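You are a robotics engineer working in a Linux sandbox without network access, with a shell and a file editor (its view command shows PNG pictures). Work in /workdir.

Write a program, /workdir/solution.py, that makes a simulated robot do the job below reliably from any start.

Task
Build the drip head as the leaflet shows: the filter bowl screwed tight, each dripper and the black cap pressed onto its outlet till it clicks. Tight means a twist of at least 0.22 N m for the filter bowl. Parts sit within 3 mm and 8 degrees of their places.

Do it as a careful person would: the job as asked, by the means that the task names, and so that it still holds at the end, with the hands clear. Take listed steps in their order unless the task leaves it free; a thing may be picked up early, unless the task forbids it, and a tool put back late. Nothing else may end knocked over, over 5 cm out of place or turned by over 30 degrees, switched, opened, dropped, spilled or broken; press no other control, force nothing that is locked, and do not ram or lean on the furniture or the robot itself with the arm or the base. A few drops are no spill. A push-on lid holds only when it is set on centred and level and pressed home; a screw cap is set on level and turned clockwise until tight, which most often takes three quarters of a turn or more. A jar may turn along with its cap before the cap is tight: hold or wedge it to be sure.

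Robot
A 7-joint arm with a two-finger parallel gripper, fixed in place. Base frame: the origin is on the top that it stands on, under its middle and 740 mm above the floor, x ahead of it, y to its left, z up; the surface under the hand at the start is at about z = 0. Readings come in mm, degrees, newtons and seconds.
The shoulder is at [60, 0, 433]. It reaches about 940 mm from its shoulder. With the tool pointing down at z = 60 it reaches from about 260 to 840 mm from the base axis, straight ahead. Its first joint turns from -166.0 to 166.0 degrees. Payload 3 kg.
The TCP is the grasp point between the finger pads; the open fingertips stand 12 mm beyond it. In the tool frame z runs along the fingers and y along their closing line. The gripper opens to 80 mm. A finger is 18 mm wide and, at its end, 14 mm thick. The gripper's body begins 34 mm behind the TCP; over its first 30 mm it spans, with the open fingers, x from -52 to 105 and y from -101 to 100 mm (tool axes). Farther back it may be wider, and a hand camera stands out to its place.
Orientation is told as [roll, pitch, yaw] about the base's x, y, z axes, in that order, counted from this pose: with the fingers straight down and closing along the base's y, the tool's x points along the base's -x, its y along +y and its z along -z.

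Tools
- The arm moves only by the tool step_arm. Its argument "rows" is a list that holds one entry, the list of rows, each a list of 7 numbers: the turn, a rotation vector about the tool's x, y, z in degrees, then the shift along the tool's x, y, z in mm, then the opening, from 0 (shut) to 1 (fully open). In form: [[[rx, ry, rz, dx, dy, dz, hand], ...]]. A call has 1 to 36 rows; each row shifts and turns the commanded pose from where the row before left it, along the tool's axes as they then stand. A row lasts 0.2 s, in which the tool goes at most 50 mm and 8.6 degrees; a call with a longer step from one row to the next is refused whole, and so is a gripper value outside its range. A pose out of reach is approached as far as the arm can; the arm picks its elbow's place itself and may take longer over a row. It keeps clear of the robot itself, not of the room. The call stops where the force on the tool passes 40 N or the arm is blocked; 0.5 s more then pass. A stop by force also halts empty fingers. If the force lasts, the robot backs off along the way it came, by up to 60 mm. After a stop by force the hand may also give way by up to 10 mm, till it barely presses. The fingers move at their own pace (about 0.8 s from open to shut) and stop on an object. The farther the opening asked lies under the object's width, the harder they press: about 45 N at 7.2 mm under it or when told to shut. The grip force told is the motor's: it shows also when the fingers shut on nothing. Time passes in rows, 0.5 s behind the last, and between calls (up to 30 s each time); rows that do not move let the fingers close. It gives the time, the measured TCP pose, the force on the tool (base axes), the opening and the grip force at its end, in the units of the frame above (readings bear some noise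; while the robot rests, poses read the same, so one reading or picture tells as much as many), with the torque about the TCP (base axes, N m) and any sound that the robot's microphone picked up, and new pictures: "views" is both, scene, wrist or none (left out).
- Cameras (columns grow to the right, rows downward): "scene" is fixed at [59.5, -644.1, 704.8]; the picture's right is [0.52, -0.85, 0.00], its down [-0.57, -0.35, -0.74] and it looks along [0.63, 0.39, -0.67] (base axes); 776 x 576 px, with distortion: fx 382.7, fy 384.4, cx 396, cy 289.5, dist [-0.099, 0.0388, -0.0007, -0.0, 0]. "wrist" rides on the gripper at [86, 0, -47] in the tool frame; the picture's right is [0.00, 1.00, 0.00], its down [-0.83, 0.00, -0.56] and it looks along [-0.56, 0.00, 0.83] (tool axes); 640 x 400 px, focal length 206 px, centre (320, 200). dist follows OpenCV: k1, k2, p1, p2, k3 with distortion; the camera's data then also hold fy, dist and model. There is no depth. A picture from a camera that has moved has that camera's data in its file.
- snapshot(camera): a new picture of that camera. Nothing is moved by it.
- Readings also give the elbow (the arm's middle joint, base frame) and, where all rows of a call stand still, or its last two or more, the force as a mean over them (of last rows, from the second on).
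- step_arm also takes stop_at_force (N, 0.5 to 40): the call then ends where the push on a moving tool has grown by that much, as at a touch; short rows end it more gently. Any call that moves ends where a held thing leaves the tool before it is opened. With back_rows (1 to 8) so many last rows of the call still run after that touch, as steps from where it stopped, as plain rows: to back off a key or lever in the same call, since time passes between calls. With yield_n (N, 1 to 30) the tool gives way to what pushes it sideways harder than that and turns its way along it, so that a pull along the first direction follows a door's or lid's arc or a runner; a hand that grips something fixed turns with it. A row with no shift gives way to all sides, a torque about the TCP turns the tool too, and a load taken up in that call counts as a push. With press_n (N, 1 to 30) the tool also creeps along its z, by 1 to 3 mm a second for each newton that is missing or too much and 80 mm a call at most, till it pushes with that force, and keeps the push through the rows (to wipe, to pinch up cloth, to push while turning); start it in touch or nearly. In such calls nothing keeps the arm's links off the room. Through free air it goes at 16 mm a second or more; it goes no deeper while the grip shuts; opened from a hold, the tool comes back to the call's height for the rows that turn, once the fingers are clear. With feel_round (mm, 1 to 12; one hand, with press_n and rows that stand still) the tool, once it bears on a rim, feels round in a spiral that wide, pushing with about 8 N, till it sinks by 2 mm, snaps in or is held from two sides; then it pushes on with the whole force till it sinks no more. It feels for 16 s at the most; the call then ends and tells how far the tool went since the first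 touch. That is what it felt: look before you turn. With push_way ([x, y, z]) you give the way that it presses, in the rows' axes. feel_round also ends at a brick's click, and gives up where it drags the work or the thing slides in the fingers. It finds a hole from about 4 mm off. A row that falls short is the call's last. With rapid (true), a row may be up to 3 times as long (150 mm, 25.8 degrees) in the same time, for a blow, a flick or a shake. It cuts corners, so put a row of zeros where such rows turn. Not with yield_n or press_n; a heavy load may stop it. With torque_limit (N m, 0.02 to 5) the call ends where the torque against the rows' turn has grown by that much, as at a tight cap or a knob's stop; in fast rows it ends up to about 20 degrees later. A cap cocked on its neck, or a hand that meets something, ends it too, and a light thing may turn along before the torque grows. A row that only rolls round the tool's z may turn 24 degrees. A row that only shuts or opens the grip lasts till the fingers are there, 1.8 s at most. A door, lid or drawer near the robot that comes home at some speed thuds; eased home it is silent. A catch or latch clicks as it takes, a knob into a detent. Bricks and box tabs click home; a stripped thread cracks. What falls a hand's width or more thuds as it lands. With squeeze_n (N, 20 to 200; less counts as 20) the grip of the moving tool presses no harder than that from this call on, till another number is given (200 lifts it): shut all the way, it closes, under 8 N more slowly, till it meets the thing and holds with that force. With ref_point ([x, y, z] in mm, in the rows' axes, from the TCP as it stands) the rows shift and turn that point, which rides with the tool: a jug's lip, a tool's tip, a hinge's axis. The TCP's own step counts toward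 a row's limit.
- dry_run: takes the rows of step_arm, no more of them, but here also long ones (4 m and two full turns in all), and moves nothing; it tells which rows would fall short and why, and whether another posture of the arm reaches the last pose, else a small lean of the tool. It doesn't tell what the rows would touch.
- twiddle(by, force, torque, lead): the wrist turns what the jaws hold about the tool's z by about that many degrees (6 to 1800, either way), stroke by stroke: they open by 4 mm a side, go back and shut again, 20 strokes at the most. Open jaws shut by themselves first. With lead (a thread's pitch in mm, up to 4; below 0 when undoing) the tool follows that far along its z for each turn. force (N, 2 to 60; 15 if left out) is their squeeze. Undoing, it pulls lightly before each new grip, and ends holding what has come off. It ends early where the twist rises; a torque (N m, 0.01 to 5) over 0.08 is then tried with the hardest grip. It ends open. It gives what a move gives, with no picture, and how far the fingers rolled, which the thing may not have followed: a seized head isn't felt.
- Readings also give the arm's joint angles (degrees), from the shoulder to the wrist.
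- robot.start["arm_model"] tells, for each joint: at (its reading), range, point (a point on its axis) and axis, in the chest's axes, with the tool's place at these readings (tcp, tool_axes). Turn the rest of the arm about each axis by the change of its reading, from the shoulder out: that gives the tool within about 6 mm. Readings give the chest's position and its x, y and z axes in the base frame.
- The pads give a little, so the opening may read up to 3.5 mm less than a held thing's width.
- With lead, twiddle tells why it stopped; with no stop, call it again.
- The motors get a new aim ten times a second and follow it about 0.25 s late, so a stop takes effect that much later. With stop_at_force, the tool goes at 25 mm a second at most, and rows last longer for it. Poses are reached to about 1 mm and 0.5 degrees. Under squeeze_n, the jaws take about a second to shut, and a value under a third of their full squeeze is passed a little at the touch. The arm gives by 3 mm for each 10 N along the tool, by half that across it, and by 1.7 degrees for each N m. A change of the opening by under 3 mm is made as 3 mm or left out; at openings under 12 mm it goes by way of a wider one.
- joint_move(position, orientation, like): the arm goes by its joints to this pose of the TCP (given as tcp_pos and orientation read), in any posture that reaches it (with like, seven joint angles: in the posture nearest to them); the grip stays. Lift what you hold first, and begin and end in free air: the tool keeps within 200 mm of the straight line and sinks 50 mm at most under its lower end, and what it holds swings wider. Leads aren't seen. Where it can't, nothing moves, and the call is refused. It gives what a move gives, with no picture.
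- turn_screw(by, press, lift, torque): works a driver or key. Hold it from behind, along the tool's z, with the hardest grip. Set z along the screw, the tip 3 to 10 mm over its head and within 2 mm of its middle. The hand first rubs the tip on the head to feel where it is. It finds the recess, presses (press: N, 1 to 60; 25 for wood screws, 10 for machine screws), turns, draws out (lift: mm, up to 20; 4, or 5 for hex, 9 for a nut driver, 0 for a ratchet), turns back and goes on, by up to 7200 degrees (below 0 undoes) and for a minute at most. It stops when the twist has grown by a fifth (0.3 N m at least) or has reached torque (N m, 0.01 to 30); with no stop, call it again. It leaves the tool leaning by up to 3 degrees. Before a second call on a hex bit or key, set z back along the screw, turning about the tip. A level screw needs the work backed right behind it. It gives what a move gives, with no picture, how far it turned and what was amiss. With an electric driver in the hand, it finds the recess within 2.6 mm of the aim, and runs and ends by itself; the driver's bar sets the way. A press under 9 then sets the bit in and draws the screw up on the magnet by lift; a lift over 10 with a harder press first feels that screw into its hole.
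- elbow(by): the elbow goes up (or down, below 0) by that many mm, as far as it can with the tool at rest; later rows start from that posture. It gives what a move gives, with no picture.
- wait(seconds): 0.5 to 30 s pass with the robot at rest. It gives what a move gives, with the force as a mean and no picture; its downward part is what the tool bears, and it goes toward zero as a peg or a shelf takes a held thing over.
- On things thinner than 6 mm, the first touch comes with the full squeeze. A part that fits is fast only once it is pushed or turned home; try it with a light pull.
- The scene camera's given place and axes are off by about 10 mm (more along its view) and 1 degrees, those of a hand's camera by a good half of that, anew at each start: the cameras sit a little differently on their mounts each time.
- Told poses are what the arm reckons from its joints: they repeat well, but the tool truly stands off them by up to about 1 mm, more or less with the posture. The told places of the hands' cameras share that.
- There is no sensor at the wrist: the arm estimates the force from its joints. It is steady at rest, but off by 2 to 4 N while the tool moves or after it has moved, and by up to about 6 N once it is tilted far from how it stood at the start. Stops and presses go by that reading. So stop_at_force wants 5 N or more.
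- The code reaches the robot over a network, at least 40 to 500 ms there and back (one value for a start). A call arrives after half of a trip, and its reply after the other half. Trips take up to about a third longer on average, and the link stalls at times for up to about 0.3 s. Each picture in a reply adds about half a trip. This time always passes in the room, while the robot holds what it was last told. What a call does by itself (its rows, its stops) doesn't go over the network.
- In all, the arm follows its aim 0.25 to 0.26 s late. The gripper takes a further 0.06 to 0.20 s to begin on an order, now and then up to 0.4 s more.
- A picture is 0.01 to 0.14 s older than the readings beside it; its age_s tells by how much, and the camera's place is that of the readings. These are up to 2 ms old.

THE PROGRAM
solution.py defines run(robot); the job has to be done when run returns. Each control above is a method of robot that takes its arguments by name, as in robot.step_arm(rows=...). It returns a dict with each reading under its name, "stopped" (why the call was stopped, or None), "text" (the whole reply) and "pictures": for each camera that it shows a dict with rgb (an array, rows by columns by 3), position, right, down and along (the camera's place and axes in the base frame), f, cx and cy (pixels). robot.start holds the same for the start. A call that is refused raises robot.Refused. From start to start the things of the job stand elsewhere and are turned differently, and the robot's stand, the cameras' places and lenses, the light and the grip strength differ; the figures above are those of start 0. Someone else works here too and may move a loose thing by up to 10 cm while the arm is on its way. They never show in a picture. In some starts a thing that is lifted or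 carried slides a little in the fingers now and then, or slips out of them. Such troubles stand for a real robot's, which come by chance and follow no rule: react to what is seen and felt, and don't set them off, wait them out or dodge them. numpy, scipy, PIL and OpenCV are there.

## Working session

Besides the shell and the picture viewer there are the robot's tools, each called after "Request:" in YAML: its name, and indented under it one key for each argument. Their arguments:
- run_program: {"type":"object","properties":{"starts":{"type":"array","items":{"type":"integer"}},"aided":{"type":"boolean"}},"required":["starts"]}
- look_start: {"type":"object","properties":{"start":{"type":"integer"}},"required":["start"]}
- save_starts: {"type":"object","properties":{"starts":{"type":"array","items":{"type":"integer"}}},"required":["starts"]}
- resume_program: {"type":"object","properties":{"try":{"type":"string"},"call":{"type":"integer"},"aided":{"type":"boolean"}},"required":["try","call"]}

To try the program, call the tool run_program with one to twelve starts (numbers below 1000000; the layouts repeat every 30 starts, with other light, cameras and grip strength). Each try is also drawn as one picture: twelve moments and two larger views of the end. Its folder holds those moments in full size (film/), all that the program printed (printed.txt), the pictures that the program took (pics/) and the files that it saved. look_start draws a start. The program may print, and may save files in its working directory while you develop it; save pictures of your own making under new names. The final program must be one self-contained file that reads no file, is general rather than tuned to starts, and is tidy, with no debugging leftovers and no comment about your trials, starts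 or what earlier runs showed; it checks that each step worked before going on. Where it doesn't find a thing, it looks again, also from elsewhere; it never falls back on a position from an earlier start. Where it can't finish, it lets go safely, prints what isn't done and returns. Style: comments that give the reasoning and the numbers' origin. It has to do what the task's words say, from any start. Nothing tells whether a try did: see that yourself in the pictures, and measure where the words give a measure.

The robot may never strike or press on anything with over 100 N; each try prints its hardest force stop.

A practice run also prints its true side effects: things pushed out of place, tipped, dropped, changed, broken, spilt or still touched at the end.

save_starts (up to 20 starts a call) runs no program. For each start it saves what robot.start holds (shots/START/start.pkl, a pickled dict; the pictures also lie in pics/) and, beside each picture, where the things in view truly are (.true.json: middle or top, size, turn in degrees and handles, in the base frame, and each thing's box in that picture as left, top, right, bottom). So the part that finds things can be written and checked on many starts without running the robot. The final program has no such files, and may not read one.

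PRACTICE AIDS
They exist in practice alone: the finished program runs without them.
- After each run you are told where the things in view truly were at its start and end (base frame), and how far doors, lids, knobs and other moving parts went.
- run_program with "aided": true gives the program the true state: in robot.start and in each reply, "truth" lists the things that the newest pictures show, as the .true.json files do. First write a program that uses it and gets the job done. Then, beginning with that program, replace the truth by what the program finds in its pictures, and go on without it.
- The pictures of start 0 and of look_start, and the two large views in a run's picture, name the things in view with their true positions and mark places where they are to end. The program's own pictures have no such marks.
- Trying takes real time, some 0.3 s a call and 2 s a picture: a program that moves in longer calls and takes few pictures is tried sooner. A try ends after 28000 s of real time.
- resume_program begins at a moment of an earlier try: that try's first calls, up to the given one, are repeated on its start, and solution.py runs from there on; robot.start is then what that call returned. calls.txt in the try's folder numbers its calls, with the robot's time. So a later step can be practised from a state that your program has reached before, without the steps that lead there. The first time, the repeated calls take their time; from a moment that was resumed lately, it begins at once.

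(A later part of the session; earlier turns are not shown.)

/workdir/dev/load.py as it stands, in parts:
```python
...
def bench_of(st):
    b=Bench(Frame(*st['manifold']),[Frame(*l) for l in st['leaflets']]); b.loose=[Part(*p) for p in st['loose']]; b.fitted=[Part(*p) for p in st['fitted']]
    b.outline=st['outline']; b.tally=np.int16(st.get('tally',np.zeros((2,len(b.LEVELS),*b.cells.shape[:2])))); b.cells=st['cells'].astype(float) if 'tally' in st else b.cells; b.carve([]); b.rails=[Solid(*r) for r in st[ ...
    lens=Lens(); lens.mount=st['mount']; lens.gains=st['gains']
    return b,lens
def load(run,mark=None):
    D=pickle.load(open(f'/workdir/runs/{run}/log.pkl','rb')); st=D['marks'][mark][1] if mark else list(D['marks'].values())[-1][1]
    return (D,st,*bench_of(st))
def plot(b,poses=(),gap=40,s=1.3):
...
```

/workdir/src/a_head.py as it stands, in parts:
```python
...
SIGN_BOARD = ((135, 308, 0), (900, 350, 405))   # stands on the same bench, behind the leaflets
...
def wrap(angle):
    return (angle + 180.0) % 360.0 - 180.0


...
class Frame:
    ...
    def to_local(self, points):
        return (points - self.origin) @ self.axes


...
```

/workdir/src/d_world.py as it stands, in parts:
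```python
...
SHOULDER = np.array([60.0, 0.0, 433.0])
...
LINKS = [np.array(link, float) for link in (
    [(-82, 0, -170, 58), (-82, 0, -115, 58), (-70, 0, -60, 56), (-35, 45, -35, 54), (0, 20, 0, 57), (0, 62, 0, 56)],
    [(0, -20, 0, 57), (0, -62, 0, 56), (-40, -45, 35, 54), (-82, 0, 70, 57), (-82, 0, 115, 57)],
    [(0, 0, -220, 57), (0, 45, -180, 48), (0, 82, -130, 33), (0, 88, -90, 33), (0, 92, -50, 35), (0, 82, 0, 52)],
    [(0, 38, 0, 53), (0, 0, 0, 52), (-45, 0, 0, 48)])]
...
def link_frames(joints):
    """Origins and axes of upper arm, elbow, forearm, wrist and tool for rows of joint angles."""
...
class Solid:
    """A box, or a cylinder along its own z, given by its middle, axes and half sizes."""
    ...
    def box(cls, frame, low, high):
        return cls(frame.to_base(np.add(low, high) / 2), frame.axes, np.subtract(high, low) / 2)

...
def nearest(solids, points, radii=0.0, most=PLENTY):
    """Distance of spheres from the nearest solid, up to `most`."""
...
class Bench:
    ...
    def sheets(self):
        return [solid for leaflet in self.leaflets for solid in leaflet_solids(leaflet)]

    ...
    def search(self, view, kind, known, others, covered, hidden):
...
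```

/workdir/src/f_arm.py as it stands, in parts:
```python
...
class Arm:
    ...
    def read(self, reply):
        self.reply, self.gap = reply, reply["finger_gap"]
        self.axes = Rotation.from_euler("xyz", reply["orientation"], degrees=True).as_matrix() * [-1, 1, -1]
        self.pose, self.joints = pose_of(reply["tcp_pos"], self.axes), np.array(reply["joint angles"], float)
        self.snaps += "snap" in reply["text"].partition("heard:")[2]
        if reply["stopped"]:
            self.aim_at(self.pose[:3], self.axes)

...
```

```bash
cd /workdir && cat dev/dbg.py dev/full.py dev/lg.py dev/tr.py dev/ed.py dev/pics.py
```

```text
import pickle, time, traceback
NAMES={'filter screen':'screen','rubber gasket':'gasket','filter bowl':'bowl','blanking cap':'black','blue dripper':'blue','red dripper':'red','green dripper':'green','yellow dripper':'yellow'}
class Spy:
    """logs every call"""
    def __init__(s, robot):
        s.r=robot; s.start=robot.start; s.Refused=robot.Refused; s.n=0; s.marks={}; s.log=[]; s.f=open('log.txt','w'); s.last=robot.start; s.t0=time.process_time()
    def say(s,*a):
        print(*a,file=s.f,flush=True)
    def __getattr__(s,name):
        def call(**kw):
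            s.n+=1
            o=getattr(s.r,name)(**kw)
            if name=='snapshot':
                s.log.append(dict(n=s.n,pic=o['pictures'][kw['camera']],cam=kw['camera'],truth=o.get('truth'),gap=s.last['finger_gap'],p=np.array(s.last['tcp_pos']),q=s.last['joint angles']))
                s.say(f'#{s.n} snap {len(s.log)-1}')
            elif name!='dry_run':
                s.last=o; k={a:b for a,b in kw.items() if a not in('rows','position','orientation','like')}
                extra=[l for l in o['text'].split('\n') if not l.startswith(('clock','tcp_pos','orientation','ft_','finger_gap','grasp_f','joint','elbow','chest','truth'))]
                s.say(f'#{s.n} {name}',len(kw['rows'][0]) if 'rows' in kw else '',k or '',f"t{o['clock']}",o['tcp_pos'],o['orientation'],'F',o['ft_force'],'T',o['ft_torque'],'gap',o['finger_gap'],o['grasp_force'],'q',[round(x) for x in o['joint angles']],' | '.join(extra)[:400])
            return o
        return call
    def mark(s,job,name):
        s.marks[name]=(s.n,state(job)); s.say('MARK',name,'call',s.n)
    def save(s,**k):
        k['marks']=s.marks; pickle.dump(dict(marks={n:m for n,m in s.marks.items() if n=='step0'},truth=[(e['n'],e['truth']) for e in s.log[:14]]),open('first.pkl','wb'))
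        pickle.dump(dict(log=s.log,**k),open('log.pkl','wb'))
def fmt(p):
    return f"{p.kind}({p.middle[0]:.1f},{p.middle[1]:.1f},{p.middle[2]:.1f}|{'up' if p.upright else 'down' if p.axis[2]<-.5 else round(bearing(p.axis))} m{p.match:.2f} c{p.clarity:.2f})"
def state(job):
    b=job.bench; fr=lambda f:(*f.origin[:2],f.yaw,f.origin[2]); pt=lambda p:(p.kind,p.foot,p.axis,p.match,p.clarity)
    return dict(mount=job.lens.mount,gains=job.lens.gains,manifold=fr(b.manifold),leaflets=[fr(l) for l in b.leaflets],loose=[pt(p) for p in b.loose],fitted=[pt(p) for p in b.fitted],outline=b.outline,cells=b.cells.astype('f4'),tally=np.int8(b.tally),order=job.order,pose=job.arm.pose,
        held=None if job.held is None else pt(job.held),rails=[(r.middle,r.axes,r.half) for r in b.rails],opening=job.arm.opening,reply={k:v for k,v in job.arm.reply.items() if k not in('pictures','truth','arm_model')})
def restore(spy):
    import base64,zlib
    n,st=pickle.loads(zlib.decompress(base64.b64decode(STATE))); spy.n=n
    if 'tcp_pos' not in spy.start: spy.start=spy.last=st['reply']
    job=Job(spy)
    job.lens.mount=st['mount']; job.lens.gains=st['gains']
    b=job.bench=Bench(Frame(*st['manifold']),[Frame(*l) for l in st['leaflets']]); b.loose=[Part(*p) for p in st['loose']]; b.fitted=[Part(*p) for p in st['fitted']]
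    b.outline=st['outline']; b.tally=np.int16(st.get('tally',np.zeros((2,len(b.LEVELS),*b.cells.shape[:2])))); b.cells=st['cells'].astype(float) if 'tally' in st else b.cells; b.carve([]); b.rails=[Solid(*r) for r in st['rails']]
    job.order=st['order']; job.held=st['held'] and Part(*st['held']); job.arm.opening=st['opening']
    return job
def ps(p): return '['+' '.join(f'{x:.1f}' for x in p)+']'

def bring(job,spy,kind,seat):
    shifts=0
    for i in range(5):
        part=job.locate(kind); mv=plan_move(job.bench,job.arm.pose,part,seat,shifts)
        spy.say('PLAN',fmt(part),ps(mv.grasp),mv.gap,ps(mv.put),round(mv.cost),mv.mounts)
        job.pick(part,mv)
        if mv.mounts: return mv
        shifts+=mv.put[4]==mv.grasp[4]
        job.put(mv.put)
def tell(job,spy,word):
    o=spy.snapshot(camera='wrist'); print([(t['centre'],t['tilt'],t['yaw']) for t in o['truth'] if word in t['name']],ps(job.arm.pose),job.arm.force,job.arm.reply['ft_torque'])
def run(robot):
    spy=Spy(robot); job=Job(spy)
    try:
        try: job.build(); print('DONE')
        except Trouble as t: print('FAIL',t)
        if job.bench: spy.mark(job,'end')
        job.withdraw()
    except Exception: print(traceback.format_exc()[-500:])
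    print('calls',spy.n,'clock',spy.last['clock'],'cpu',round(time.process_time()-spy.t0))
    spy.save()
"""python3 dev/lg.py RUN [from [to]] [-n] : compact log; -n notes only"""
import sys,re
a=[x for x in sys.argv[1:] if x[0]!='-']; lo=int(a[1]) if len(a)>1 else 0; hi=int(a[2]) if len(a)>2 else 10**6; n=0
for l in open(f'/workdir/runs/{a[0]}/log.txt'):
    l=re.sub(r"\{'position.*?\}",'',l.rstrip()); l=re.sub(r'stops so far.*? N( \| )?','',l); m=re.match(r'#(\d+)',l)
    if m: n=int(m.group(1))
    if not lo<=n<=hi: continue
    if '-n' in sys.argv:
        if m and 'stopped' not in l and 'heard' not in l or 'as was asked' in l or l.startswith(('hold','align','MARK hover','hover')) and '-v' not in sys.argv: continue
        if not m: l=f'({n}) '+l
    l=re.sub(r'mean force: \[.*?\]( \| )?','',l); l=re.sub(r", 'push_way': \[.*?\]",'',l); l=l.replace('step_arm ','').replace(', ',' ').replace("'",'')
    l=re.sub(r'; the commanded pose.*?(\||$)',' ',l).replace('the force on the tool changed by as much as was asked','touch')
    if '-q' not in sys.argv: l=re.sub(r' q \[.*?\]','',l)
    if '-t' not in sys.argv: l=re.sub(r' T \[.*?\]','',l); l=re.sub(r' t\d+\.\d','',l)
    print(l[:420])
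"""python3 dev/tr.py RUN word : changes of the truth of things with that word"""
import sys,pickle
D=pickle.load(open(f'/workdir/runs/{sys.argv[1]}/log.pkl','rb')); seen=set(); lo=int(sys.argv[3]) if len(sys.argv)>3 else 0; hi=int(sys.argv[4]) if len(sys.argv)>4 else 1e9
for i,e in enumerate(D['log']):
    for t in e['truth'] or []:
        k=(t['name'],*t['centre'],t.get('tilt'),t['yaw'])
        if sys.argv[2] in t['name'] and k not in seen and lo<=e['n']<=hi: seen.add(k); print(f"#{e['n']} pic{i}",t['name'][:6],[round(x) for x in t['centre']],'tilt',t.get('tilt'),'yaw',t['yaw'])
def sub(f,a,b,n=1):
    f='/workdir/src/'+[x for x in __import__('os').listdir('/workdir/src') if x[0]==f][0]
    s=open(f).read(); assert a in s,(f,a); open(f,'w').write(s.replace(a,b) if n==0 else s.replace(a,b,n))
def between(f,a,b,new):
    f='/workdir/src/'+[x for x in __import__('os').listdir('/workdir/src') if x[0]==f][0]
    s=open(f).read(); i=s.index(a); j=s.index(b,i+1) if b else len(s); open(f,'w').write(s[:i]+new+s[j:])
"""python3 dev/pics.py RUN i j k ... [z] : montage of logged pictures"""
import sys,pickle,cv2,numpy as np
D=pickle.load(open(f'/workdir/runs/{sys.argv[1]}/log.pkl','rb')); a=sys.argv[2:]; z='z' in a
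ims=[]
for i in [int(x) for x in a if x!='z']:
    im=np.ascontiguousarray(D['log'][i]['pic']['rgb'][...,::-1])
    if z: im=cv2.resize(im[165:355,190:450],(520,380),interpolation=cv2.INTER_CUBIC)
    cv2.putText(im,str(i),(5,20),0,.7,(255,0,255),2); ims.append(im)
c=min(len(ims),4 if z and len(ims)>6 else 3 if z else 2)
while len(ims)%c: ims.append(0*ims[0])
cv2.imwrite('/workdir/dev/a.png',np.vstack([np.hstack(ims[i:i+c]) for i in range(0,len(ims),c)]))
```

```bash
cd /workdir && for s in 6 14; do echo == $s; python3 dev/lg.py 042_start$s -n | grep -v -E "stroke|touch|proud|outlet foot|heard: .*snap" | cut -c1-260 | tail -22; python3 dev/lg.py 042_start$s -q | tail -5 | cut -c1-330; done
```

```text
== 6
(274) PLAN red(666.9,374.7,10.0|137 m0.89 c1.00) [665.5 376.1 21.8 331.9 20.0] 40.0 [707.2 -42.3 21.9 50.0 20.0] 114 shift
(291) TROUBLE a move ended early: None
(317) PLAN red(725.8,44.1,10.0|-160 m0.78 c1.00) [723.9 43.4 13.5 19.6 0.0] 34.0 [775.2 101.4 13.6 90.0 0.0] 129 shift
(348) PLAN red(775.1,102.7,10.0|-90 m0.75 c1.00) [775.1 96.2 15.9 -90.3 50.0] 34.0 [704.5 -44.1 18.2 40.0 -34.0] 24 turn
(376) PLAN red(678.5,-35.0,10.0|-161 m0.79 c1.00) [672.4 -37.1 16.4 18.8 -34.0] 34.0 [707.5 -46.3 18.2 -100.0 50.0] 30 turn
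(395) PLAN red(704.9,-61.0,10.0|-102 m0.81 c1.00) [703.5 -67.4 15.9 -102.2 50.0] 34.0 [711.1 -45.2 18.2 120.0 -34.0] 14 turn
(427) PLAN red(708.4,-41.5,10.0|up m0.62 c0.80) [708.4 -41.5 16.0 135.0 0.0] 34.0 [618.8 207.5 52.1 138.3 0.0] 8 mount
(451) MARK step5 call 451
(467) PLAN black(743.4,319.6,10.0|up m0.95 c1.00) [743.4 319.6 16.0 135.0 0.0] 34.0 [616.6 245.4 52.1 138.3 0.0] 8 mount
(487) MARK step6 call 487
(499) PLAN yellow(713.6,373.3,10.0|-71 m0.86 c1.00) [715.7 367.1 16.4 108.8 -34.0] 34.0 [774.2 109.0 18.2 100.0 50.0] 56 turn
(521) PLAN yellow(774.7,105.3,10.0|up m0.81 c0.78) [774.7 105.3 16.0 90.0 0.0] 34.0 [614.4 283.3 52.1 93.3 0.0] 7 mount
(542) MARK step7 call 542
(569) PLAN red(752.6,-67.0,10.0|up m0.68 c0.71) [752.6 -67.0 16.0 60.0 0.0] 34.0 [612.2 321.3 52.1 63.3 0.0] 11 mount
(594) MARK step8 call 594
(597) PLAN green(808.7,263.2,10.0|124 m0.93 c1.00) [807.6 264.9 15.8 153.8 20.0] 47.0 [707.2 -42.3 15.9 -130.0 20.0] 81 shift
(618) PLAN green(714.9,-36.1,10.0|-130 m0.92 c1.00) [710.7 -41.1 15.9 -130.5 50.0] 34.0 [711.1 -45.2 18.2 120.0 -34.0] 13 turn
#628 joint_move   [710.7 -44.9 58.8] [1.1 -33.1 116.3] F [-1.2 -1.6 -0.8] gap 0.0 23.3 stopped: the held thing left the tool 
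(628) TROUBLE a move ended early: the held thing left the tool 
(635) PLAN green(698.0,-61.5,10.0|-63 m0.92 c1.00) [701.0 -67.3 16.4 117.3 -34.0] 34.0 [704.1 -44.4 18.2 -140.0 50.0] 14 turn
#645 joint_move   [706.3 -50.5 59.5] [37.1 -13.3 14.9] F [-2.1 -0.3 -0.8] gap 0.0 23.2 stopped: the held thing left the tool 
(645) TROUBLE a move ended early: the held thing left the tool 
#642 1 {squeeze_n: 45.0} [700.2 -66.7 16.4] [0.0 -34.0 117.4] F [-1.1 -1.0 0.7] gap 19.1 29.7 q [-12 69 -1 70 29 67 -147] 
#643 2  [700.3 -66.3 36.6] [0.0 -34.0 117.4] F [-1.8 -1.3 -0.3] gap 19.1 30.1 q [-12 66 -1 72 29 67 -147]
#644 joint_move   [699.4 -64.8 57.1] [0.1 -34.0 117.4] F [-1.9 -0.8 0.0] gap 19.1 29.6 q [-12 63 -1 75 28 68 -147]
#645 joint_move   [706.3 -50.5 59.5] [37.1 -13.3 14.9] F [-2.1 -0.3 -0.8] gap 0.0 23.2 q [-11 58 -2 87 51 56 -69] stopped: the held thing left the tool 
TROUBLE a move ended early: the held thing left the tool 
== 14
(154) bowl foot 49.5
#160 14 {torque_limit: 0.3} [583.8 44.7 97.7] [0.2 0.0 57.7] F [1.7 -1.1 4.2] gap 50.0 25.6 stopped in row 7: the torque grew by the amount asked 
#188 14 {torque_limit: 0.3} [583.6 45.2 97.2] [0.1 0.0 1.5] F [0.1 -0.2 0.9] gap 50.4 25.6 stopped in row 12: the torque grew by the amount asked 
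#200 14 {torque_limit: 0.3} [583.9 44.9 99.4] [0.0 -0.2 62.4] F [4.4 -1.0 0.1] gap 50.3 26.0 stopped in row 7: the torque grew by the amount asked 
#204 32 {torque_limit: 0.42} [584.0 45.1 97.6] [0.0 0.0 105.7] F [2.6 -0.5 -0.5] gap 50.5 26.3 stopped in row 4: the torque grew by the amount asked 
(209) MARK step3 call 209
(212) PLAN blue(572.0,415.5,10.0|47 m0.83 c1.00) [573.4 417.0 13.5 47.4 0.0] 34.0 [726.3 301.0 13.6 150.0 0.0] 60 shift
(228) PLAN blue(728.8,296.8,10.0|149 m0.85 c1.00) [723.2 300.1 15.9 148.9 50.0] 34.0 [708.3 240.1 18.2 140.0 -34.0] 15 turn
#233 9 {stop_at_force: 10.0} [726.1 303.6 30.5] [-0.7 50.2 148.6] F [-1.8 0.1 0.5] gap 33.7 0.1 the upper arm leant on something up to 40 N | hardest press of base trunk or arm so far: 38 N | stops so far: 1 | stopped in row 8: the arm was blocked (upper arm o
(233) TROUBLE the hand met something over the blue part
(237) PLAN blue(729.1,297.1,10.0|150 m0.84 c1.00) [723.4 300.3 16.4 330.4 -34.0] 34.0 [729.0 294.4 18.2 -80.0 50.0] 67 turn
(256) PLAN blue(729.5,297.9,10.0|up m0.82 c1.00) [729.5 297.9 16.0 -30.0 -20.0] 34.0 [582.1 119.7 52.1 -73.7 -20.0] 18 mount
#266 joint_move   [662.8 214.8 65.1] [-1.7 -19.4 -47.6] F [-0.1 0.8 1.5] gap 0.0 19.8 hardest press of base trunk or arm so far: 38 N | stops so far: 1 | stopped: the held thing left the tool 
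(266) TROUBLE a move ended early: the held thing left the tool 
(272) PLAN blue(677.0,205.2,10.0|up m0.82 c1.00) [677.0 205.2 16.0 45.0 20.0] 34.0 [582.1 119.7 52.1 46.3 20.0] 17 mount
(279) TROUBLE the blue part is not in the grip
(283) PLAN blue(678.1,257.9,10.0|up m0.79 c1.00) [678.1 257.9 16.0 45.0 20.0] 34.0 [582.1 119.7 52.1 46.3 20.0] 15 mount
(302) MARK step4 call 302
(304) PLAN red(657.6,112.0,10.0|-51 m0.80 c1.00) [658.9 110.4 16.4 -21.0 38.0] 47.0 [706.0 213.8 16.5 -60.0 38.0] 92 shift
(321) PLAN red(704.8,219.1,10.0|-61 m0.91 c1.00) [707.9 213.4 15.9 -61.4 50.0] 34.0 [709.0 212.1 18.2 140.0 -34.0] 16 turn
#330 joint_move   [707.6 212.1 48.8] [39.7 2.5 33.1] F [3.5 1.1 -0.4] gap 0.0 20.6 hardest press of base trunk or arm so far: 38 N | stops so far: 1 | stopped: the held thing left the tool 
(330) TROUBLE a move ended early: the held thing left the tool 
#327 1 {squeeze_n: 45.0} [707.7 214.0 16.0] [-0.2 50.0 -61.7] F [2.6 -1.1 1.6] gap 19.2 26.3 q [3 79 7 56 40 73 45] hardest press of base trunk or arm so far: 38 N | stops so far: 1
#328 2  [707.2 214.3 35.9] [-0.2 50.0 -61.7] F [3.8 -0.2 -0.4] gap 19.2 25.5 q [3 76 7 60 40 72 45] hardest press of base trunk or arm so far: 38 N | stops so far: 1
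#329 joint_move   [707.2 214.4 57.5] [-0.3 50.0 -61.7] F [2.3 -2.3 0.0] gap 19.2 25.8 q [3 72 7 64 40 72 45] hardest press of base trunk or arm so far: 38 N | stops so far: 1
#330 joint_move   [707.6 212.1 48.8] [39.7 2.5 33.1] F [3.5 1.1 -0.4] gap 0.0 20.6 q [6 71 6 64 32 69 -42] hardest press of base trunk or arm so far: 38 N | stops so far: 1 | stopped: the held thing left the tool 
TROUBLE a move ended early: the held thing left the tool 
```

```bash
cd /workdir && python3 dev/lg.py 042_start14 229 234 -q | cut -c1-420; grep "^#233" runs/042_start14/log.txt | cut -c200-; grep -h -o "the [a-z ]* leant on[^|]*" runs/042_start*/log.txt | sort | uniq -c; for s in 11 9 19; do echo == $s; grep -B1 "met something" runs/042_start$s/log.txt | grep "^#" | sed -E 's/ T \[[^]]*\]//' | cut -c1-420;  grep -B12 "met something" runs/042_start$s/log.txt | grep PLAN; done
```

```text
#229 1  [667.1 335.0 112.4] [-0.3 15.0 149.8] F [0.6 -1.2 0.7] gap 33.7 0.1 q [31 50 -1 95 -25 30 -98] 
#230 joint_move   [723.6 299.7 60.6] [-0.1 50.1 149.1] F [0.7 -0.5 0.1] gap 33.7 0.1 q [42 64 -16 83 -70 34 -51]
#231 snap 37
hover blue(728.8,296.8,10.0|149 m0.85 c1.00) blue(729.2,297.5,10.0|150 m1.00 c0.00) 0.87 1.0
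#232 3  [723.5 301.1 47.8] [-0.1 50.1 149.1] F [-1.3 0.8 2.4] gap 33.7 0.1 q [42 66 -16 81 -70 34 -50] 
#233 9 {stop_at_force: 10.0} [726.1 303.6 30.5] [-0.7 50.2 148.6] F [-1.8 0.1 0.5] gap 33.7 0.1 q [42 69 -16 78 -70 34 -50] the upper arm leant on something up to 40 N | hardest press of base trunk or arm so far: 38 N | stops so far: 1 | stopped in row 8: the arm was blocked (upper arm on something outside) 
TROUBLE the hand met something over the blue part
#234 3  [726.0 303.8 69.8] [0.1 50.0 149.2] F [-2.1 0.5 0.4] gap 33.7 0.1 q [42 63 -15 83 -70 34 -52] hardest press of base trunk or arm so far: 38 N | stops so far: 1
n something, up to 40 N | hardest press of base, trunk or arm so far: 38 N | stops so far: 1 | stopped in row 8: the arm was blocked (upper arm on something outside); the commanded pose is now the measured one
      1 the forearm leant on something, up to 19 N 
      1 the upper arm leant on something, up to 28 N 
      1 the upper arm leant on something, up to 33 N 
      1 the upper arm leant on something, up to 37 N 
      1 the upper arm leant on something, up to 38 N 
      1 the upper arm leant on something, up to 39 N 
      1 the upper arm leant on something, up to 40 N 
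      1 the upper arm leant on something, up to 41 N 
      1 the upper arm leant on something, up to 46 N 
      2 the upper arm leant on something, up to 5 N 
== 11
#416 step_arm 8 {'stop_at_force': 10.0} t710.6 [376.8, 667.5, 25.8] [-0.4, 45.1, -159.9] F [-0.6, 0.2, -2.0] gap 33.7 0.0 q [79, 69, -17, 78, -74, 21, -55] the upper arm leant on something, up to 39 N | hardest press of base, trunk or arm so far: 37 N | stops so far: 1 | stopped in row 8: the arm was blocked (upper arm on something outside); the commanded pose is now the measured one
#428 step_arm 9 {'stop_at_force': 10.0} t726.7 [376.6, 666.4, 26.4] [-0.6, 45.1, -159.5] F [-1.1, 0.5, -0.6] gap 33.7 0.1 q [80, 69, -18, 78, -74, 20, -55] the upper arm leant on something, up to 38 N | hardest press of base, trunk or arm so far: 37 N | stops so far: 2 | stopped in row 9: the arm was blocked (upper arm on something outside); the commanded pose is now the measured one
#470 step_arm 8 {'stop_at_force': 10.0} t786.0 [378.7, 664.7, 28.9] [-0.5, 45.4, -159.6] F [0.4, 0.5, -0.7] gap 33.9 0.0 q [81, 69, -19, 79, -74, 19, -55] the upper arm leant on something, up to 33 N | hardest press of base, trunk or arm so far: 37 N | stops so far: 3 | stopped in row 8: the arm was blocked (upper arm on something outside); the commanded pose is now the measured one
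#604 step_arm 9 {'stop_at_force': 10.0} t973.6 [377.4, 664.7, 27.5] [-0.3, 45.2, -160.9] F [0.3, 1.3, -1.1] gap 34.1 0.0 q [80, 69, -18, 79, -72, 21, -56] the upper arm leant on something, up to 41 N | hardest press of base, trunk or arm so far: 39 N | stops so far: 4 | stopped in row 9: the arm was blocked (upper arm on something outside); the commanded pose is now the measured one
PLAN yellow(382.7,665.7,10.0|-160 m0.81 c0.93) [376.6 663.5 16.2 -159.7 45.0] 34.0 [370.5 609.2 19.1 -180.0 -34.0] 22 turn
PLAN yellow(382.2,665.9,10.0|-159 m0.80 c0.94) [376.2 663.5 16.2 -159.0 45.0] 34.0 [388.4 624.7 19.1 160.0 -34.0] 102 turn
PLAN yellow(383.6,664.0,10.0|-159 m0.71 c0.87) [377.6 661.7 16.2 -159.2 45.0] 34.0 [408.6 570.1 19.1 -160.0 -34.0] 181 turn
PLAN yellow(382.3,663.3,10.0|-160 m0.79 c0.93) [376.1 661.1 16.2 -160.5 45.0] 34.0 [388.4 624.7 19.1 160.0 -34.0] 262 turn
== 9
#664 step_arm 9 {'stop_at_force': 10.0} t1116.0 [736.8, 91.9, 22.2] [-0.4, 50.0, 89.5] F [-1.9, -0.9, -0.2] gap 33.8 0.1 q [23, 77, -7, 60, -42, 70, -45] the upper arm leant on something, up to 37 N | hardest press of base, trunk or arm so far: 34 N | stops so far: 2 | stopped in row 9: the arm was blocked (upper arm on something outside); the commanded pose is now the measured one
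#673 step_arm 9 {'stop_at_force': 10.0} t1126.1 [736.9, 92.0, 22.6] [-0.1, 49.8, 89.8] F [-0.7, -3.4, -0.1] gap 33.8 0.1 q [23, 77, -8, 61, -42, 70, -45] the upper arm leant on something, up to 28 N | hardest press of base, trunk or arm so far: 34 N | stops so far: 3 | stopped in row 9: the arm was blocked (upper arm on something outside); the commanded pose is now the measured one
PLAN green(734.6,85.9,10.0|90 m0.92 c1.00) [734.6 92.4 15.9 90.1 50.0] 34.0 [714.5 84.1 18.1 120.0 -34.0] 11 turn
PLAN green(734.4,86.0,10.0|90 m0.93 c1.00) [734.4 92.5 15.9 90.0 50.0] 34.0 [714.5 84.1 18.1 120.0 -34.0] 91 turn
== 19
#488 step_arm 9 {'stop_at_force': 10.0} t822.1 [731.4, 283.6, 19.0] [0.4, -0.4, -16.8] F [-1.7, 0.6, -0.6] gap 33.9 0.0 q [24, 70, -2, 69, 3, 40, 38] the upper arm leant on something, up to 46 N | hardest press of base, trunk or arm so far: 46 N | stops so far: 1 | stopped in row 9: the arm was blocked (upper arm on something outside); the commanded pose is now the measured one
PLAN yellow(730.1,280.9,10.0|163 m0.80 c1.00) [728.2 281.5 13.5 343.4 0.0] 34.0 [802.2 -7.0 13.4 70.0 0.0] 66 shift
```

```bash
cd /workdir && grep -H -A2 REFUSED runs/042_start*/log.txt | sed -E 's/ T \[[^]]*\]//' | cut -c5-420; echo; grep -H -B2 "early: None" runs/042_start*/log.txt | sed -E 's/ T \[[^]]*\]//' | cut -c5-380
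```

```text
/042_start19/log.txt-#327 joint_move   t571.8 [694.6, -141.0, 41.8] [0.3, 10.0, -110.1] F [-3.2, 0.0, 12.7] gap 18.9 32.3 q [-14, 55, 1, 97, 19, 28, 79] 
/042_start19/log.txt-#328 step_arm 3  t573.2 [697.1, -142.3, 34.2] [0.6, 10.0, -110.0] F [-1.1, -3.4, 19.4] gap 19.5 32.1 q [-14, 56, 1, 96, 20, 28, 79] mean force: [-2.3, -2.43, 21.81]
/042_start19/log.txt:TROUBLE a move ended early: None

/042_start6/log.txt-#290 joint_move   t458.1 [709.6, -42.0, 49.4] [-0.1, 19.8, 50.3] F [-2.0, 0.7, 17.1] gap 19.1 29.5 q [0, 59, 0, 84, -20, 52, -37] 
/042_start6/log.txt-#291 step_arm 3  t459.3 [712.3, -42.0, 41.8] [-0.4, 19.5, 50.1] F [1.8, -0.3, 21.4] gap 19.1 30.0 q [0, 60, 0, 82, -20, 51, -36] mean force: [1.67, -0.4, 21.35]
/042_start6/log.txt:TROUBLE a move ended early: None

/042_start9/log.txt-#297 joint_move   t540.2 [641.8, -135.6, 37.6] [-0.1, 49.9, -139.9] F [-1.1, -2.4, 2.2] gap 18.7 36.1 q [-12, 52, -9, 109, 106, 48, 27] stops so far: 1
/042_start9/log.txt-#298 step_arm 3  t541.5 [644.7, -135.4, 36.0] [0.1, 50.9, -139.5] F [-4.9, 0.3, 23.8] gap 18.7 35.5 q [-12, 53, -9, 108, 106, 49, 27] mean force: [-5.66, 0.39, 24.06] | stops so far: 1
/042_start9/log.txt:TROUBLE a move ended early: None
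```

```bash
cd /workdir && cat dev/load.py; cat dev/t19.py; grep -H "leant" runs/042_start*/log.txt | sed -E 's/ T \[[^]]*\]//' | cut -c10-260
```

```text
exec(open('/workdir/dev/common.py').read())
exec(open('/workdir/dev/dbg.py').read().split('class Spy')[0]); exec('def fmt'+open('/workdir/dev/dbg.py').read().split('def fmt')[1])
def bench_of(st):
    b=Bench(Frame(*st['manifold']),[Frame(*l) for l in st['leaflets']]); b.loose=[Part(*p) for p in st['loose']]; b.fitted=[Part(*p) for p in st['fitted']]
    b.outline=st['outline']; b.tally=np.int16(st.get('tally',np.zeros((2,len(b.LEVELS),*b.cells.shape[:2])))); b.cells=st['cells'].astype(float) if 'tally' in st else b.cells; b.carve([]); b.rails=[Solid(*r) for r in st['rails']]
    lens=Lens(); lens.mount=st['mount']; lens.gains=st['gains']
    return b,lens
def load(run,mark=None):
    D=pickle.load(open(f'/workdir/runs/{run}/log.pkl','rb')); st=D['marks'][mark][1] if mark else list(D['marks'].values())[-1][1]
    return (D,st,*bench_of(st))
def plot(b,poses=(),gap=40,s=1.3):
    m=b.manifold; im=np.full((int(640*s),int(1000*s),3),255,np.uint8)
    def px(P): L=m.to_local(np.atleast_2d(P)); return np.int32(np.c_[(L[:,0]+300)*s,(330-L[:,1])*s])
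    cv2.polylines(im,[px(np.c_[b.outline[:,0],np.zeros(len(b.outline))])],True,(0,150,200))
    for S,c in ((b.fixtures(),(90,90,90)),(b.sheets(),(200,200,200)),(b.clutter,(255,0,255)),(b.rails,(0,150,200))):
        for x in S: cv2.polylines(im,[cv2.convexHull(px(x.corners()))],True,c)
    for x in b.clutter: cv2.putText(im,f'{2*x.half[2]:.0f}',tuple(px(x.middle)[0]),0,.35,(255,0,255))
    C=dict(red=(0,0,255),blue=(255,0,0),green=(0,180,0),yellow=(0,220,220),black=(0,0,0),bowl=(150,150,0),gasket=(0,100,255),screen=(120,120,120))
    for p in b.loose:
        for r in p.rims(): cv2.fillConvexPoly(im,cv2.convexHull(px(r)),C[p.kind])
    cv2.line(im,tuple(px(m.origin)[0]),tuple(px(SHOULDER)[0]),(0,200,0))
    for q in poses:
        for sp in np.vstack([finger_spheres(gap),HAND[:33]]): cv2.circle(im,tuple(px(tool_axes(q)@sp[:3]+q[:3])[0]),int(sp[3]*s)+1,(255,150,0))
    return im
"""model clearance of the arm at logged postures vs. reported leaning"""
exec(open('/workdir/dev/load.py').read())
import re
for f in sorted(glob.glob(f'/workdir/runs/{sys.argv[1]}/log.txt')):
    r=f.split('/')[3]
    try: D,st,b,lens=load(r)
    except Exception: continue
    worst=[99,99]
    for l in open(f):
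        m=re.search(r' q (\[.*?\])',l)
        if not m: continue
        F=link_frames(eval(m.group(1))); C=np.vstack([o+L[:,:3]@a[0].T for (o,a),L in zip(F,LINKS)]); R=np.concatenate([L[:,3] for L in LINKS])
        d=[nearest(S,C,R,99.) for S in ([Solid.box(b.manifold,*SIGN_BOARD)],b.sheets())]
        if 'leant' in l or 'blocked' in l: print(r,l.split()[0],re.search(r'\w+ leant|blocked',l).group(0),[(int(x.argmin()),round(x.min())) for x in d],b.manifold.to_local(C[d[0].argmin()]).round())
        else: worst=np.minimum(worst,[x.min() for x in d])
    print(r,'least without contact',np.round(worst),'shoulder',b.manifold.to_local(SHOULDER).round())
start11/log.txt:#416 step_arm 8 {'stop_at_force': 10.0} t710.6 [376.8, 667.5, 25.8] [-0.4, 45.1, -159.9] F [-0.6, 0.2, -2.0] gap 33.7 0.0 q [79, 69, -17, 78, -74, 21, -55] the upper arm leant on something, up to 39 N | hardest press of base, trunk or 
start11/log.txt:#428 step_arm 9 {'stop_at_force': 10.0} t726.7 [376.6, 666.4, 26.4] [-0.6, 45.1, -159.5] F [-1.1, 0.5, -0.6] gap 33.7 0.1 q [80, 69, -18, 78, -74, 20, -55] the upper arm leant on something, up to 38 N | hardest press of base, trunk or 
start11/log.txt:#470 step_arm 8 {'stop_at_force': 10.0} t786.0 [378.7, 664.7, 28.9] [-0.5, 45.4, -159.6] F [0.4, 0.5, -0.7] gap 33.9 0.0 q [81, 69, -19, 79, -74, 19, -55] the upper arm leant on something, up to 33 N | hardest press of base, trunk or a
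start11/log.txt:#604 step_arm 9 {'stop_at_force': 10.0} t973.6 [377.4, 664.7, 27.5] [-0.3, 45.2, -160.9] F [0.3, 1.3, -1.1] gap 34.1 0.0 q [80, 69, -18, 79, -72, 21, -56] the upper arm leant on something, up to 41 N | hardest press of base, trunk or a
start14/log.txt:#233 step_arm 9 {'stop_at_force': 10.0} t413.0 [726.1, 303.6, 30.5] [-0.7, 50.2, 148.6] F [-1.8, 0.1, 0.5] gap 33.7 0.1 q [42, 69, -16, 78, -70, 34, -50] the upper arm leant on something, up to 40 N | hardest press of base, trunk or ar
start19/log.txt:#488 step_arm 9 {'stop_at_force': 10.0} t822.1 [731.4, 283.6, 19.0] [0.4, -0.4, -16.8] F [-1.7, 0.6, -0.6] gap 33.9 0.0 q [24, 70, -2, 69, 3, 40, 38] the upper arm leant on something, up to 46 N | hardest press of base, trunk or arm so
start9/log.txt:#101 step_arm 9 {'stop_at_force': 10.0} t186.0 [627.4, -141.7, 28.5] [-0.2, 35.1, -172.4] F [-0.5, -3.3, 0.9] gap 64.2 0.0 q [-34, 59, 11, 120, -24, -30, -194] the forearm leant on something, up to 19 N | stops so far: 1 | stopped in ro
start9/log.txt:#664 step_arm 9 {'stop_at_force': 10.0} t1116.0 [736.8, 91.9, 22.2] [-0.4, 50.0, 89.5] F [-1.9, -0.9, -0.2] gap 33.8 0.1 q [23, 77, -7, 60, -42, 70, -45] the upper arm leant on something, up to 37 N | hardest press of base, trunk or arm
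start9/log.txt:#665 step_arm 3  t1117.3 [736.6, 92.4, 62.2] [-0.4, 50.0, 89.6] F [-1.0, 0.5, -1.0] gap 33.8 0.0 q [23, 70, -7, 67, -42, 70, -45] the upper arm leant on something, up to 5 N | hardest press of base, trunk or arm so far: 34 N | stops so 
start9/log.txt:#673 step_arm 9 {'stop_at_force': 10.0} t1126.1 [736.9, 92.0, 22.6] [-0.1, 49.8, 89.8] F [-0.7, -3.4, -0.1] gap 33.8 0.1 q [23, 77, -8, 61, -42, 70, -45] the upper arm leant on something, up to 28 N | hardest press of base, trunk or arm
start9/log.txt:#674 step_arm 3  t1127.3 [736.6, 92.5, 62.6] [-0.1, 49.8, 89.8] F [-1.1, -2.1, -0.4] gap 33.8 0.0 q [24, 70, -8, 67, -42, 70, -46] the upper arm leant on something, up to 5 N | hardest press of base, trunk or arm so far: 34 N | stops so
```

```bash
cd /workdir && cat > dev/t25.py <<'E'
"""contacts: where are the links in the manifold frame"""
exec(open('/workdir/dev/load.py').read())
import re
for r,calls in (('042_start11',(416,470)),('042_start14',(233,)),('042_start19',(488,327,328)),('042_start9',(101,664,298)),('042_start6',(290,291))):
    st=pickle.load(open(f'/workdir/runs/{r}/first.pkl','rb'))['marks']['step0'][1]; b,_=bench_of(st)
    print(r,'shoulder',b.manifold.to_local(SHOULDER).round(),'leaflets',[(b.manifold.to_local(l.origin).round(),round(wrap(l.yaw-b.manifold.yaw))) for l in b.leaflets])
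    for l in open(f'/workdir/runs/{r}/log.txt'):
        if l.split()[0] not in [f'#{c}' for c in calls]: continue
        m=re.search(r' q (\[.*?\])',l)
        F=link_frames(eval(m.group(1))); C=np.vstack([o+L[:,:3]@a[0].T for (o,a),L in zip(F,LINKS)]); R=np.concatenate([L[:,3] for L in LINKS])
        d=[nearest(S,C,R,199.) for S in ([Solid.box(b.manifold,*SIGN_BOARD)],b.sheets())]
        print('  ',l.split()[0],[(int(x.argmin()),round(x.min())) for x in d],'elbow',b.manifold.to_local(F[0][0][0]).round(),'wrist',b.manifold.to_local(F[2][0][0]).round(),'tcp',b.manifold.to_local(F[4][0][0]).round())
E
OMP_NUM_THREADS=1 python3 dev/t25.py; ls runs/042_start19 runs/042_start19/film | head -40
```

```text
042_start11 shoulder [-66. 540. 433.] leaflets [(array([93., 99.,  0.]), -4), (array([635., 108.,   0.]), 0)]
   #416 [(5, -3), (16, 71)] elbow [103. 264. 473.] wrist [177. -19. 210.] tcp [ 202. -151.   30.]
   #470 [(5, -5), (16, 68)] elbow [111. 268. 474.] wrist [180. -14. 210.] tcp [ 209. -144.   29.]
042_start14 shoulder [-33. 525. 433.] leaflets [(array([ 59., 123.,  -0.]), -11), (array([635., 108.,  -0.]), 0)]
   #233 [(5, -4), (16, 52)] elbow [161. 265. 472.] wrist [264.  -7. 208.] tcp [ 255. -148.   33.]
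042_start19 shoulder [-47. 566. 433.] leaflets [(array([ 44., 120.,   0.]), -13), (array([635., 109.,   0.]), 0)]
   #327 [(5, 174), (18, 192)] elbow [-99. 265. 547.] wrist [-136.   14.  247.] tcp [-141.  -75.   40.]
   #328 [(5, 172), (18, 191)] elbow [-99. 263. 541.] wrist [-136.   12.  241.] tcp [-141.  -77.   35.]
   #488 [(5, 1), (13, 94)] elbow [103. 278. 464.] wrist [241.  -5. 228.] tcp [280. -88.  23.]
042_start9 shoulder [-50. 519. 433.] leaflets [(array([45., 85.,  0.]), -6), (array([636., 108.,   0.]), 0)]
   #101 [(0, 199), (17, -2)] elbow [-192.  241.  526.] wrist [-174.  131.  150.] tcp [-157.  -60.   32.]
   #298 [(0, 180), (19, 119)] elbow [-105.  223.  558.] wrist [-193.   33.  226.] tcp [-145.  -74.   34.]
   #664 [(3, -2), (13, 92)] elbow [ 89. 224. 424.] wrist [204. -79. 202.] tcp [  91. -150.   21.]
042_start6 shoulder [-62. 570. 433.] leaflets [(array([139.,  96.,  -0.]), 0), (array([636., 108.,  -0.]), 0)]
   #290 [(5, 146), (12, 169)] elbow [-80. 257. 525.] wrist [-97. -39. 268.] tcp [-136.  -74.   49.]
   #291 [(5, 143), (12, 170)] elbow [-80. 256. 519.] wrist [-97. -45. 268.] tcp [-136.  -87.   50.]
runs/042_start19:
calls.txt
film
film.png
first.pkl
log.pkl
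log.txt
pics
printed.txt
solution.py

runs/042_start19/film:
00_0s.png
01_33s.png
02_83s.png
03_128s.png
04_184s.png
05_258s.png
06_409s.png
07_559s.png
08_730s.png
09_859s.png
10_1007s.png
11_1142s.png
```

```bash
cd /workdir && python3 dev/lg.py 042_start6 283 318 | cut -c1-200; python3 dev/lg.py 042_start19 315 345 | cut -c1-200
```

```text
#283 joint_move   [677.5 256.6 66.9] [-0.9 16.3 -3.6] F [0.9 -0.6 -0.4] gap 18.6 29.7
#284 joint_move   [682.8 196.4 78.2] [-1.7 15.7 7.9] F [0.3 1.1 -0.3] gap 18.6 29.6
#285 joint_move   [689.2 136.6 89.8] [-1.9 16.3 18.5] F [0.9 0.0 0.1] gap 18.6 29.9
#286 joint_move   [695.6 76.4 101.7] [-2.1 17.3 29.1] F [-0.2 2.0 -0.6] gap 18.6 30.2
#287 joint_move   [701.5 17.3 112.2] [-1.3 18.4 39.4] F [0.2 0.4 -0.6] gap 18.6 30.1
#288 joint_move   [706.9 -42.6 124.3] [-0.1 19.7 49.8] F [1.1 0.6 0.1] gap 18.6 30.0
#289 joint_move   [707.9 -42.0 83.7] [-0.1 20.3 49.8] F [1.6 0.8 0.1] gap 18.6 29.9
#290 joint_move   [709.6 -42.0 49.4] [-0.1 19.8 50.3] F [-2.0 0.7 17.1] gap 19.1 29.5
#291 3  [712.3 -42.0 41.8] [-0.4 19.5 50.1] F [1.8 -0.3 21.4] gap 19.1 30.0 
TROUBLE a move ended early: None
#292 4  [706.8 -42.0 81.9] [0.1 19.9 50.3] F [1.2 0.1 -1.5] gap 19.1 29.7
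#293 joint_move   [707.0 -42.2 42.4] [0.2 20.0 40.1] F [-0.2 -0.1 -1.3] gap 19.1 30.1
#294 3  [710.5 -41.2 42.1] [-0.1 19.5 40.1] F [-4.9 0.8 21.3] gap 19.1 30.1 
#295 4  [706.8 -41.7 82.4] [0.2 19.9 40.2] F [0.4 -1.2 -1.1] gap 19.1 29.7
#296 joint_move   [716.8 0.5 83.3] [-0.1 19.7 29.9] F [0.7 -0.9 0.0] gap 19.1 29.8
#297 joint_move   [726.7 44.6 83.1] [0.2 20.0 20.3] F [1.1 0.1 -1.5] gap 19.1 29.3
#298 joint_move   [727.4 44.2 43.8] [0.2 20.0 20.3] F [1.1 -0.3 -0.8] gap 19.1 29.7
#299 3  [726.4 44.4 31.2] [0.2 20.0 20.3] F [1.3 -0.4 -0.8] gap 19.1 30.6 
#300 6 {stop_at_force: 7.0} [726.5 44.4 23.0] [0.2 20.0 20.3] F [1.0 0.2 0.5] gap 19.1 29.9
#301 1  [726.7 44.4 23.0] [0.2 20.0 20.3] F [0.8 0.5 0.7] gap 30.1 0.0 
#302 4  [726.6 44.3 73.5] [0.2 20.0 20.3] F [0.5 -1.8 1.0] gap 30.1 0.1
#303 1  [726.5 44.3 73.2] [0.2 20.0 20.3] F [0.5 -1.6 0.9] gap 30.1 0.1 
#304 joint_move   [779.1 16.2 156.9] [0.2 30.1 60.1] F [0.1 0.6 -1.1] gap 30.1 0.0
#305 snap 43
#306 joint_move   [637.6 28.3 156.6] [-0.2 30.1 59.8] F [0.7 0.7 -1.0] gap 30.1 0.1
#307 snap 44
#308 joint_move   [753.2 248.7 156.1] [0.0 30.1 120.0] F [0.4 2.5 0.4] gap 30.1 0.1
#309 snap 45
#310 joint_move   [568.8 253.7 156.9] [-0.2 30.0 90.0] F [0.5 2.2 1.4] gap 30.1 0.0
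#311 snap 46
#312 joint_move   [576.1 494.6 172.4] [0.0 15.0 89.8] F [-0.5 1.4 -0.2] gap 30.1 0.0
#313 snap 47
#314 joint_move   [703.2 453.8 172.3] [0.1 15.0 -180.0] F [-1.7 0.9 -0.6] gap 30.1 0.2
#315 snap 48
#316 joint_move   [724.8 115.8 112.5] [-0.1 15.0 89.9] F [-0.3 1.2 -0.7] gap 30.1 0.0
#317 snap 49
PLAN red(725.8,44.1,10.0|-160 m0.78 c1.00) [723.9 43.4 13.5 19.6 0.0] 34.0 [775.2 101.4 13.6 90.0 0.0] 129 shift
#318 1  [725.0 116.1 112.6] [-0.1 15.0 90.0] F [0.1 1.2 -0.5] gap 34.0 0.0 
#315 joint_move   [580.2 381.9 115.1] [0.0 10.1 -2.4] F [-0.2 -1.6 -0.3] gap 18.9 32.2
#316 joint_move   [609.8 327.6 114.8] [-0.4 10.7 -2.4] F [-0.7 -0.5 0.4] gap 18.9 31.8
#317 joint_move   [638.9 274.3 114.8] [-0.8 11.3 -3.0] F [-1.5 0.6 -1.6] gap 18.9 32.9
#318 joint_move   [667.6 221.2 115.3] [-0.8 11.3 -3.0] F [-0.5 0.6 -1.5] gap 18.9 32.5
#319 joint_move   [697.2 167.9 115.2] [-0.3 11.1 -2.8] F [-0.8 1.3 -0.6] gap 18.9 32.2
#320 joint_move   [726.6 114.8 115.0] [0.0 10.1 -2.7] F [-1.6 0.3 -0.2] gap 18.9 31.7
#321 joint_move   [726.4 114.5 115.5] [0.0 10.1 -109.6] F [-1.6 0.9 -2.0] gap 18.9 31.9
#322 joint_move   [717.4 51.3 114.4] [-0.7 9.6 -110.1] F [-0.1 0.8 -0.8] gap 18.9 31.8
#323 joint_move   [709.4 -11.9 115.2] [-1.1 9.5 -110.2] F [-0.9 -1.0 -1.1] gap 18.9 31.8
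#324 joint_move   [701.6 -74.7 115.1] [-1.1 9.8 -110.0] F [0.0 -0.5 -1.7] gap 18.9 32.1
#325 joint_move   [692.3 -138.3 114.6] [0.0 10.1 -110.2] F [-0.6 0.7 -0.9] gap 18.9 31.6
#326 joint_move   [692.5 -139.8 75.1] [0.0 10.0 -110.1] F [-0.6 1.4 -2.0] gap 18.9 31.3
#327 joint_move   [694.6 -141.0 41.8] [0.3 10.0 -110.1] F [-3.2 0.0 12.7] gap 18.9 32.3
#328 3  [697.1 -142.3 34.2] [0.6 10.0 -110.0] F [-1.1 -3.4 19.4] gap 19.5 32.1 
TROUBLE a move ended early: None
#329 4  [692.7 -138.9 74.6] [0.0 9.9 -110.1] F [-2.6 -0.1 -0.3] gap 19.5 32.0
#330 joint_move   [692.3 -139.8 34.5] [-0.2 9.9 -120.1] F [-1.1 -0.9 -1.1] gap 19.5 32.2
#331 3  [694.4 -139.9 33.8] [0.1 10.1 -120.0] F [-3.6 0.4 20.6] gap 19.5 31.7 
#332 4  [692.3 -139.2 74.0] [-0.2 9.9 -120.1] F [-1.4 0.3 0.9] gap 19.5 32.1
#333 joint_move   [720.8 -99.0 54.1] [-0.6 9.9 -99.9] F [-1.5 -1.4 -0.9] gap 19.5 32.1
#334 joint_move   [749.1 -59.2 34.5] [0.1 9.7 -80.1] F [-2.0 -1.8 -0.4] gap 19.5 31.2
#335 3  [748.6 -59.0 22.9] [0.1 9.7 -80.2] F [-1.6 -1.0 -0.5] gap 19.5 32.2 
#336 6 {stop_at_force: 7.0} [749.2 -58.9 14.2] [0.1 9.7 -80.2] F [-1.3 -0.4 -0.8] gap 19.5 32.5
#337 1  [749.2 -58.9 14.1] [0.1 9.7 -80.2] F [-1.1 -0.4 -0.2] gap 29.4 0.1 
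#338 3  [748.4 -58.7 64.6] [0.1 9.7 -80.1] F [-0.2 -2.0 -0.8] gap 29.4 0.1
#339 1  [748.4 -58.7 64.3] [0.1 9.7 -80.2] F [-0.2 -1.9 -0.8] gap 29.4 0.1 
#340 joint_move   [739.3 -201.8 172.7] [0.0 15.0 -90.1] F [-1.2 1.5 -2.6] gap 29.4 0.1
#341 snap 47
#342 joint_move   [744.8 -126.7 112.9] [0.0 14.9 -90.0] F [-0.9 -1.2 -1.7] gap 29.4 0.2
#343 snap 48
PLAN red(744.6,-56.2,10.0|-80 m0.84 c1.00) [745.7 -62.6 16.4 -80.0 40.0] 34.0 [722.9 -87.9 20.3 100.0 -34.0] 29 turn
#344 1  [745.0 -127.0 112.9] [0.0 14.9 -90.0] F [-0.7 -1.1 -1.2] gap 33.6 0.0 
#345 joint_move   [745.5 -62.2 61.0] [0.0 40.2 -79.9] F [-0.6 -2.2 -3.1] gap 33.6 0.1
```

```bash
cd /workdir && cat > dev/t26.py <<'E'
exec(open('/workdir/dev/load.py').read())
ims=[]
for r,mk,i in (('042_start6','step4',43),('042_start19','step4',47)):
    D,st,b,lens=load(r,mk); print([b.manifold.to_local(x.middle).round() for x in b.rails])
    im=plot(b,s=.64)[:400,:640]; ims.append(np.hstack([D['log'][i]['pic']['rgb'][...,::-1],im]))
    print([(t['name'],b.manifold.to_local(np.array(t['centre'])).round(),t.get('size')) for t in D['log'][i]['truth'] if 'centre' in t and b.manifold.to_local(np.array(t['centre']))[0]<0])
cv2.imwrite('/workdir/dev/a.png',np.vstack(ims))
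E
OMP_NUM_THREADS=1 python3 dev/t26.py
```

```text
[array([-145., -208.,    4.]), array([-145., -172.,    4.]), array([-145., -190.,    2.])]
[('rubber gasket', array([-1., -1., 38.]), [56.0, 56.0, 4.0]), ('filter bowl', array([-1.,  0., 75.]), [56.0, 56.0, 70.0]), ('red dripper', array([-57., -92.,  10.]), [20.0, 20.0, 29.0]), ('red dripper', array([-139.,  -78.,   15.]), [20.0, 20.0, 29.0])]
[array([-145., -209.,    5.]), array([-145., -173.,    5.]), array([-145., -191.,    3.])]
[('filter screen', array([-0., -1., 67.]), [26.0, 25.0, 62.0]), ('rubber gasket', array([-0., -1., 38.]), [56.0, 56.0, 4.0]), ('filter bowl', array([-0.,  0., 75.]), [56.0, 56.0, 70.0]), ('red dripper', array([ -60., -121.,   10.]), [20.0, 20.0, 29.0]), ('blanking cap', array([ -9., -68.,  10.]), [20.0, 20.0, 20.0]), ('red dripper', array([-102.,  -13.,   10.]), [20.0, 20.0, 29.0])]
```

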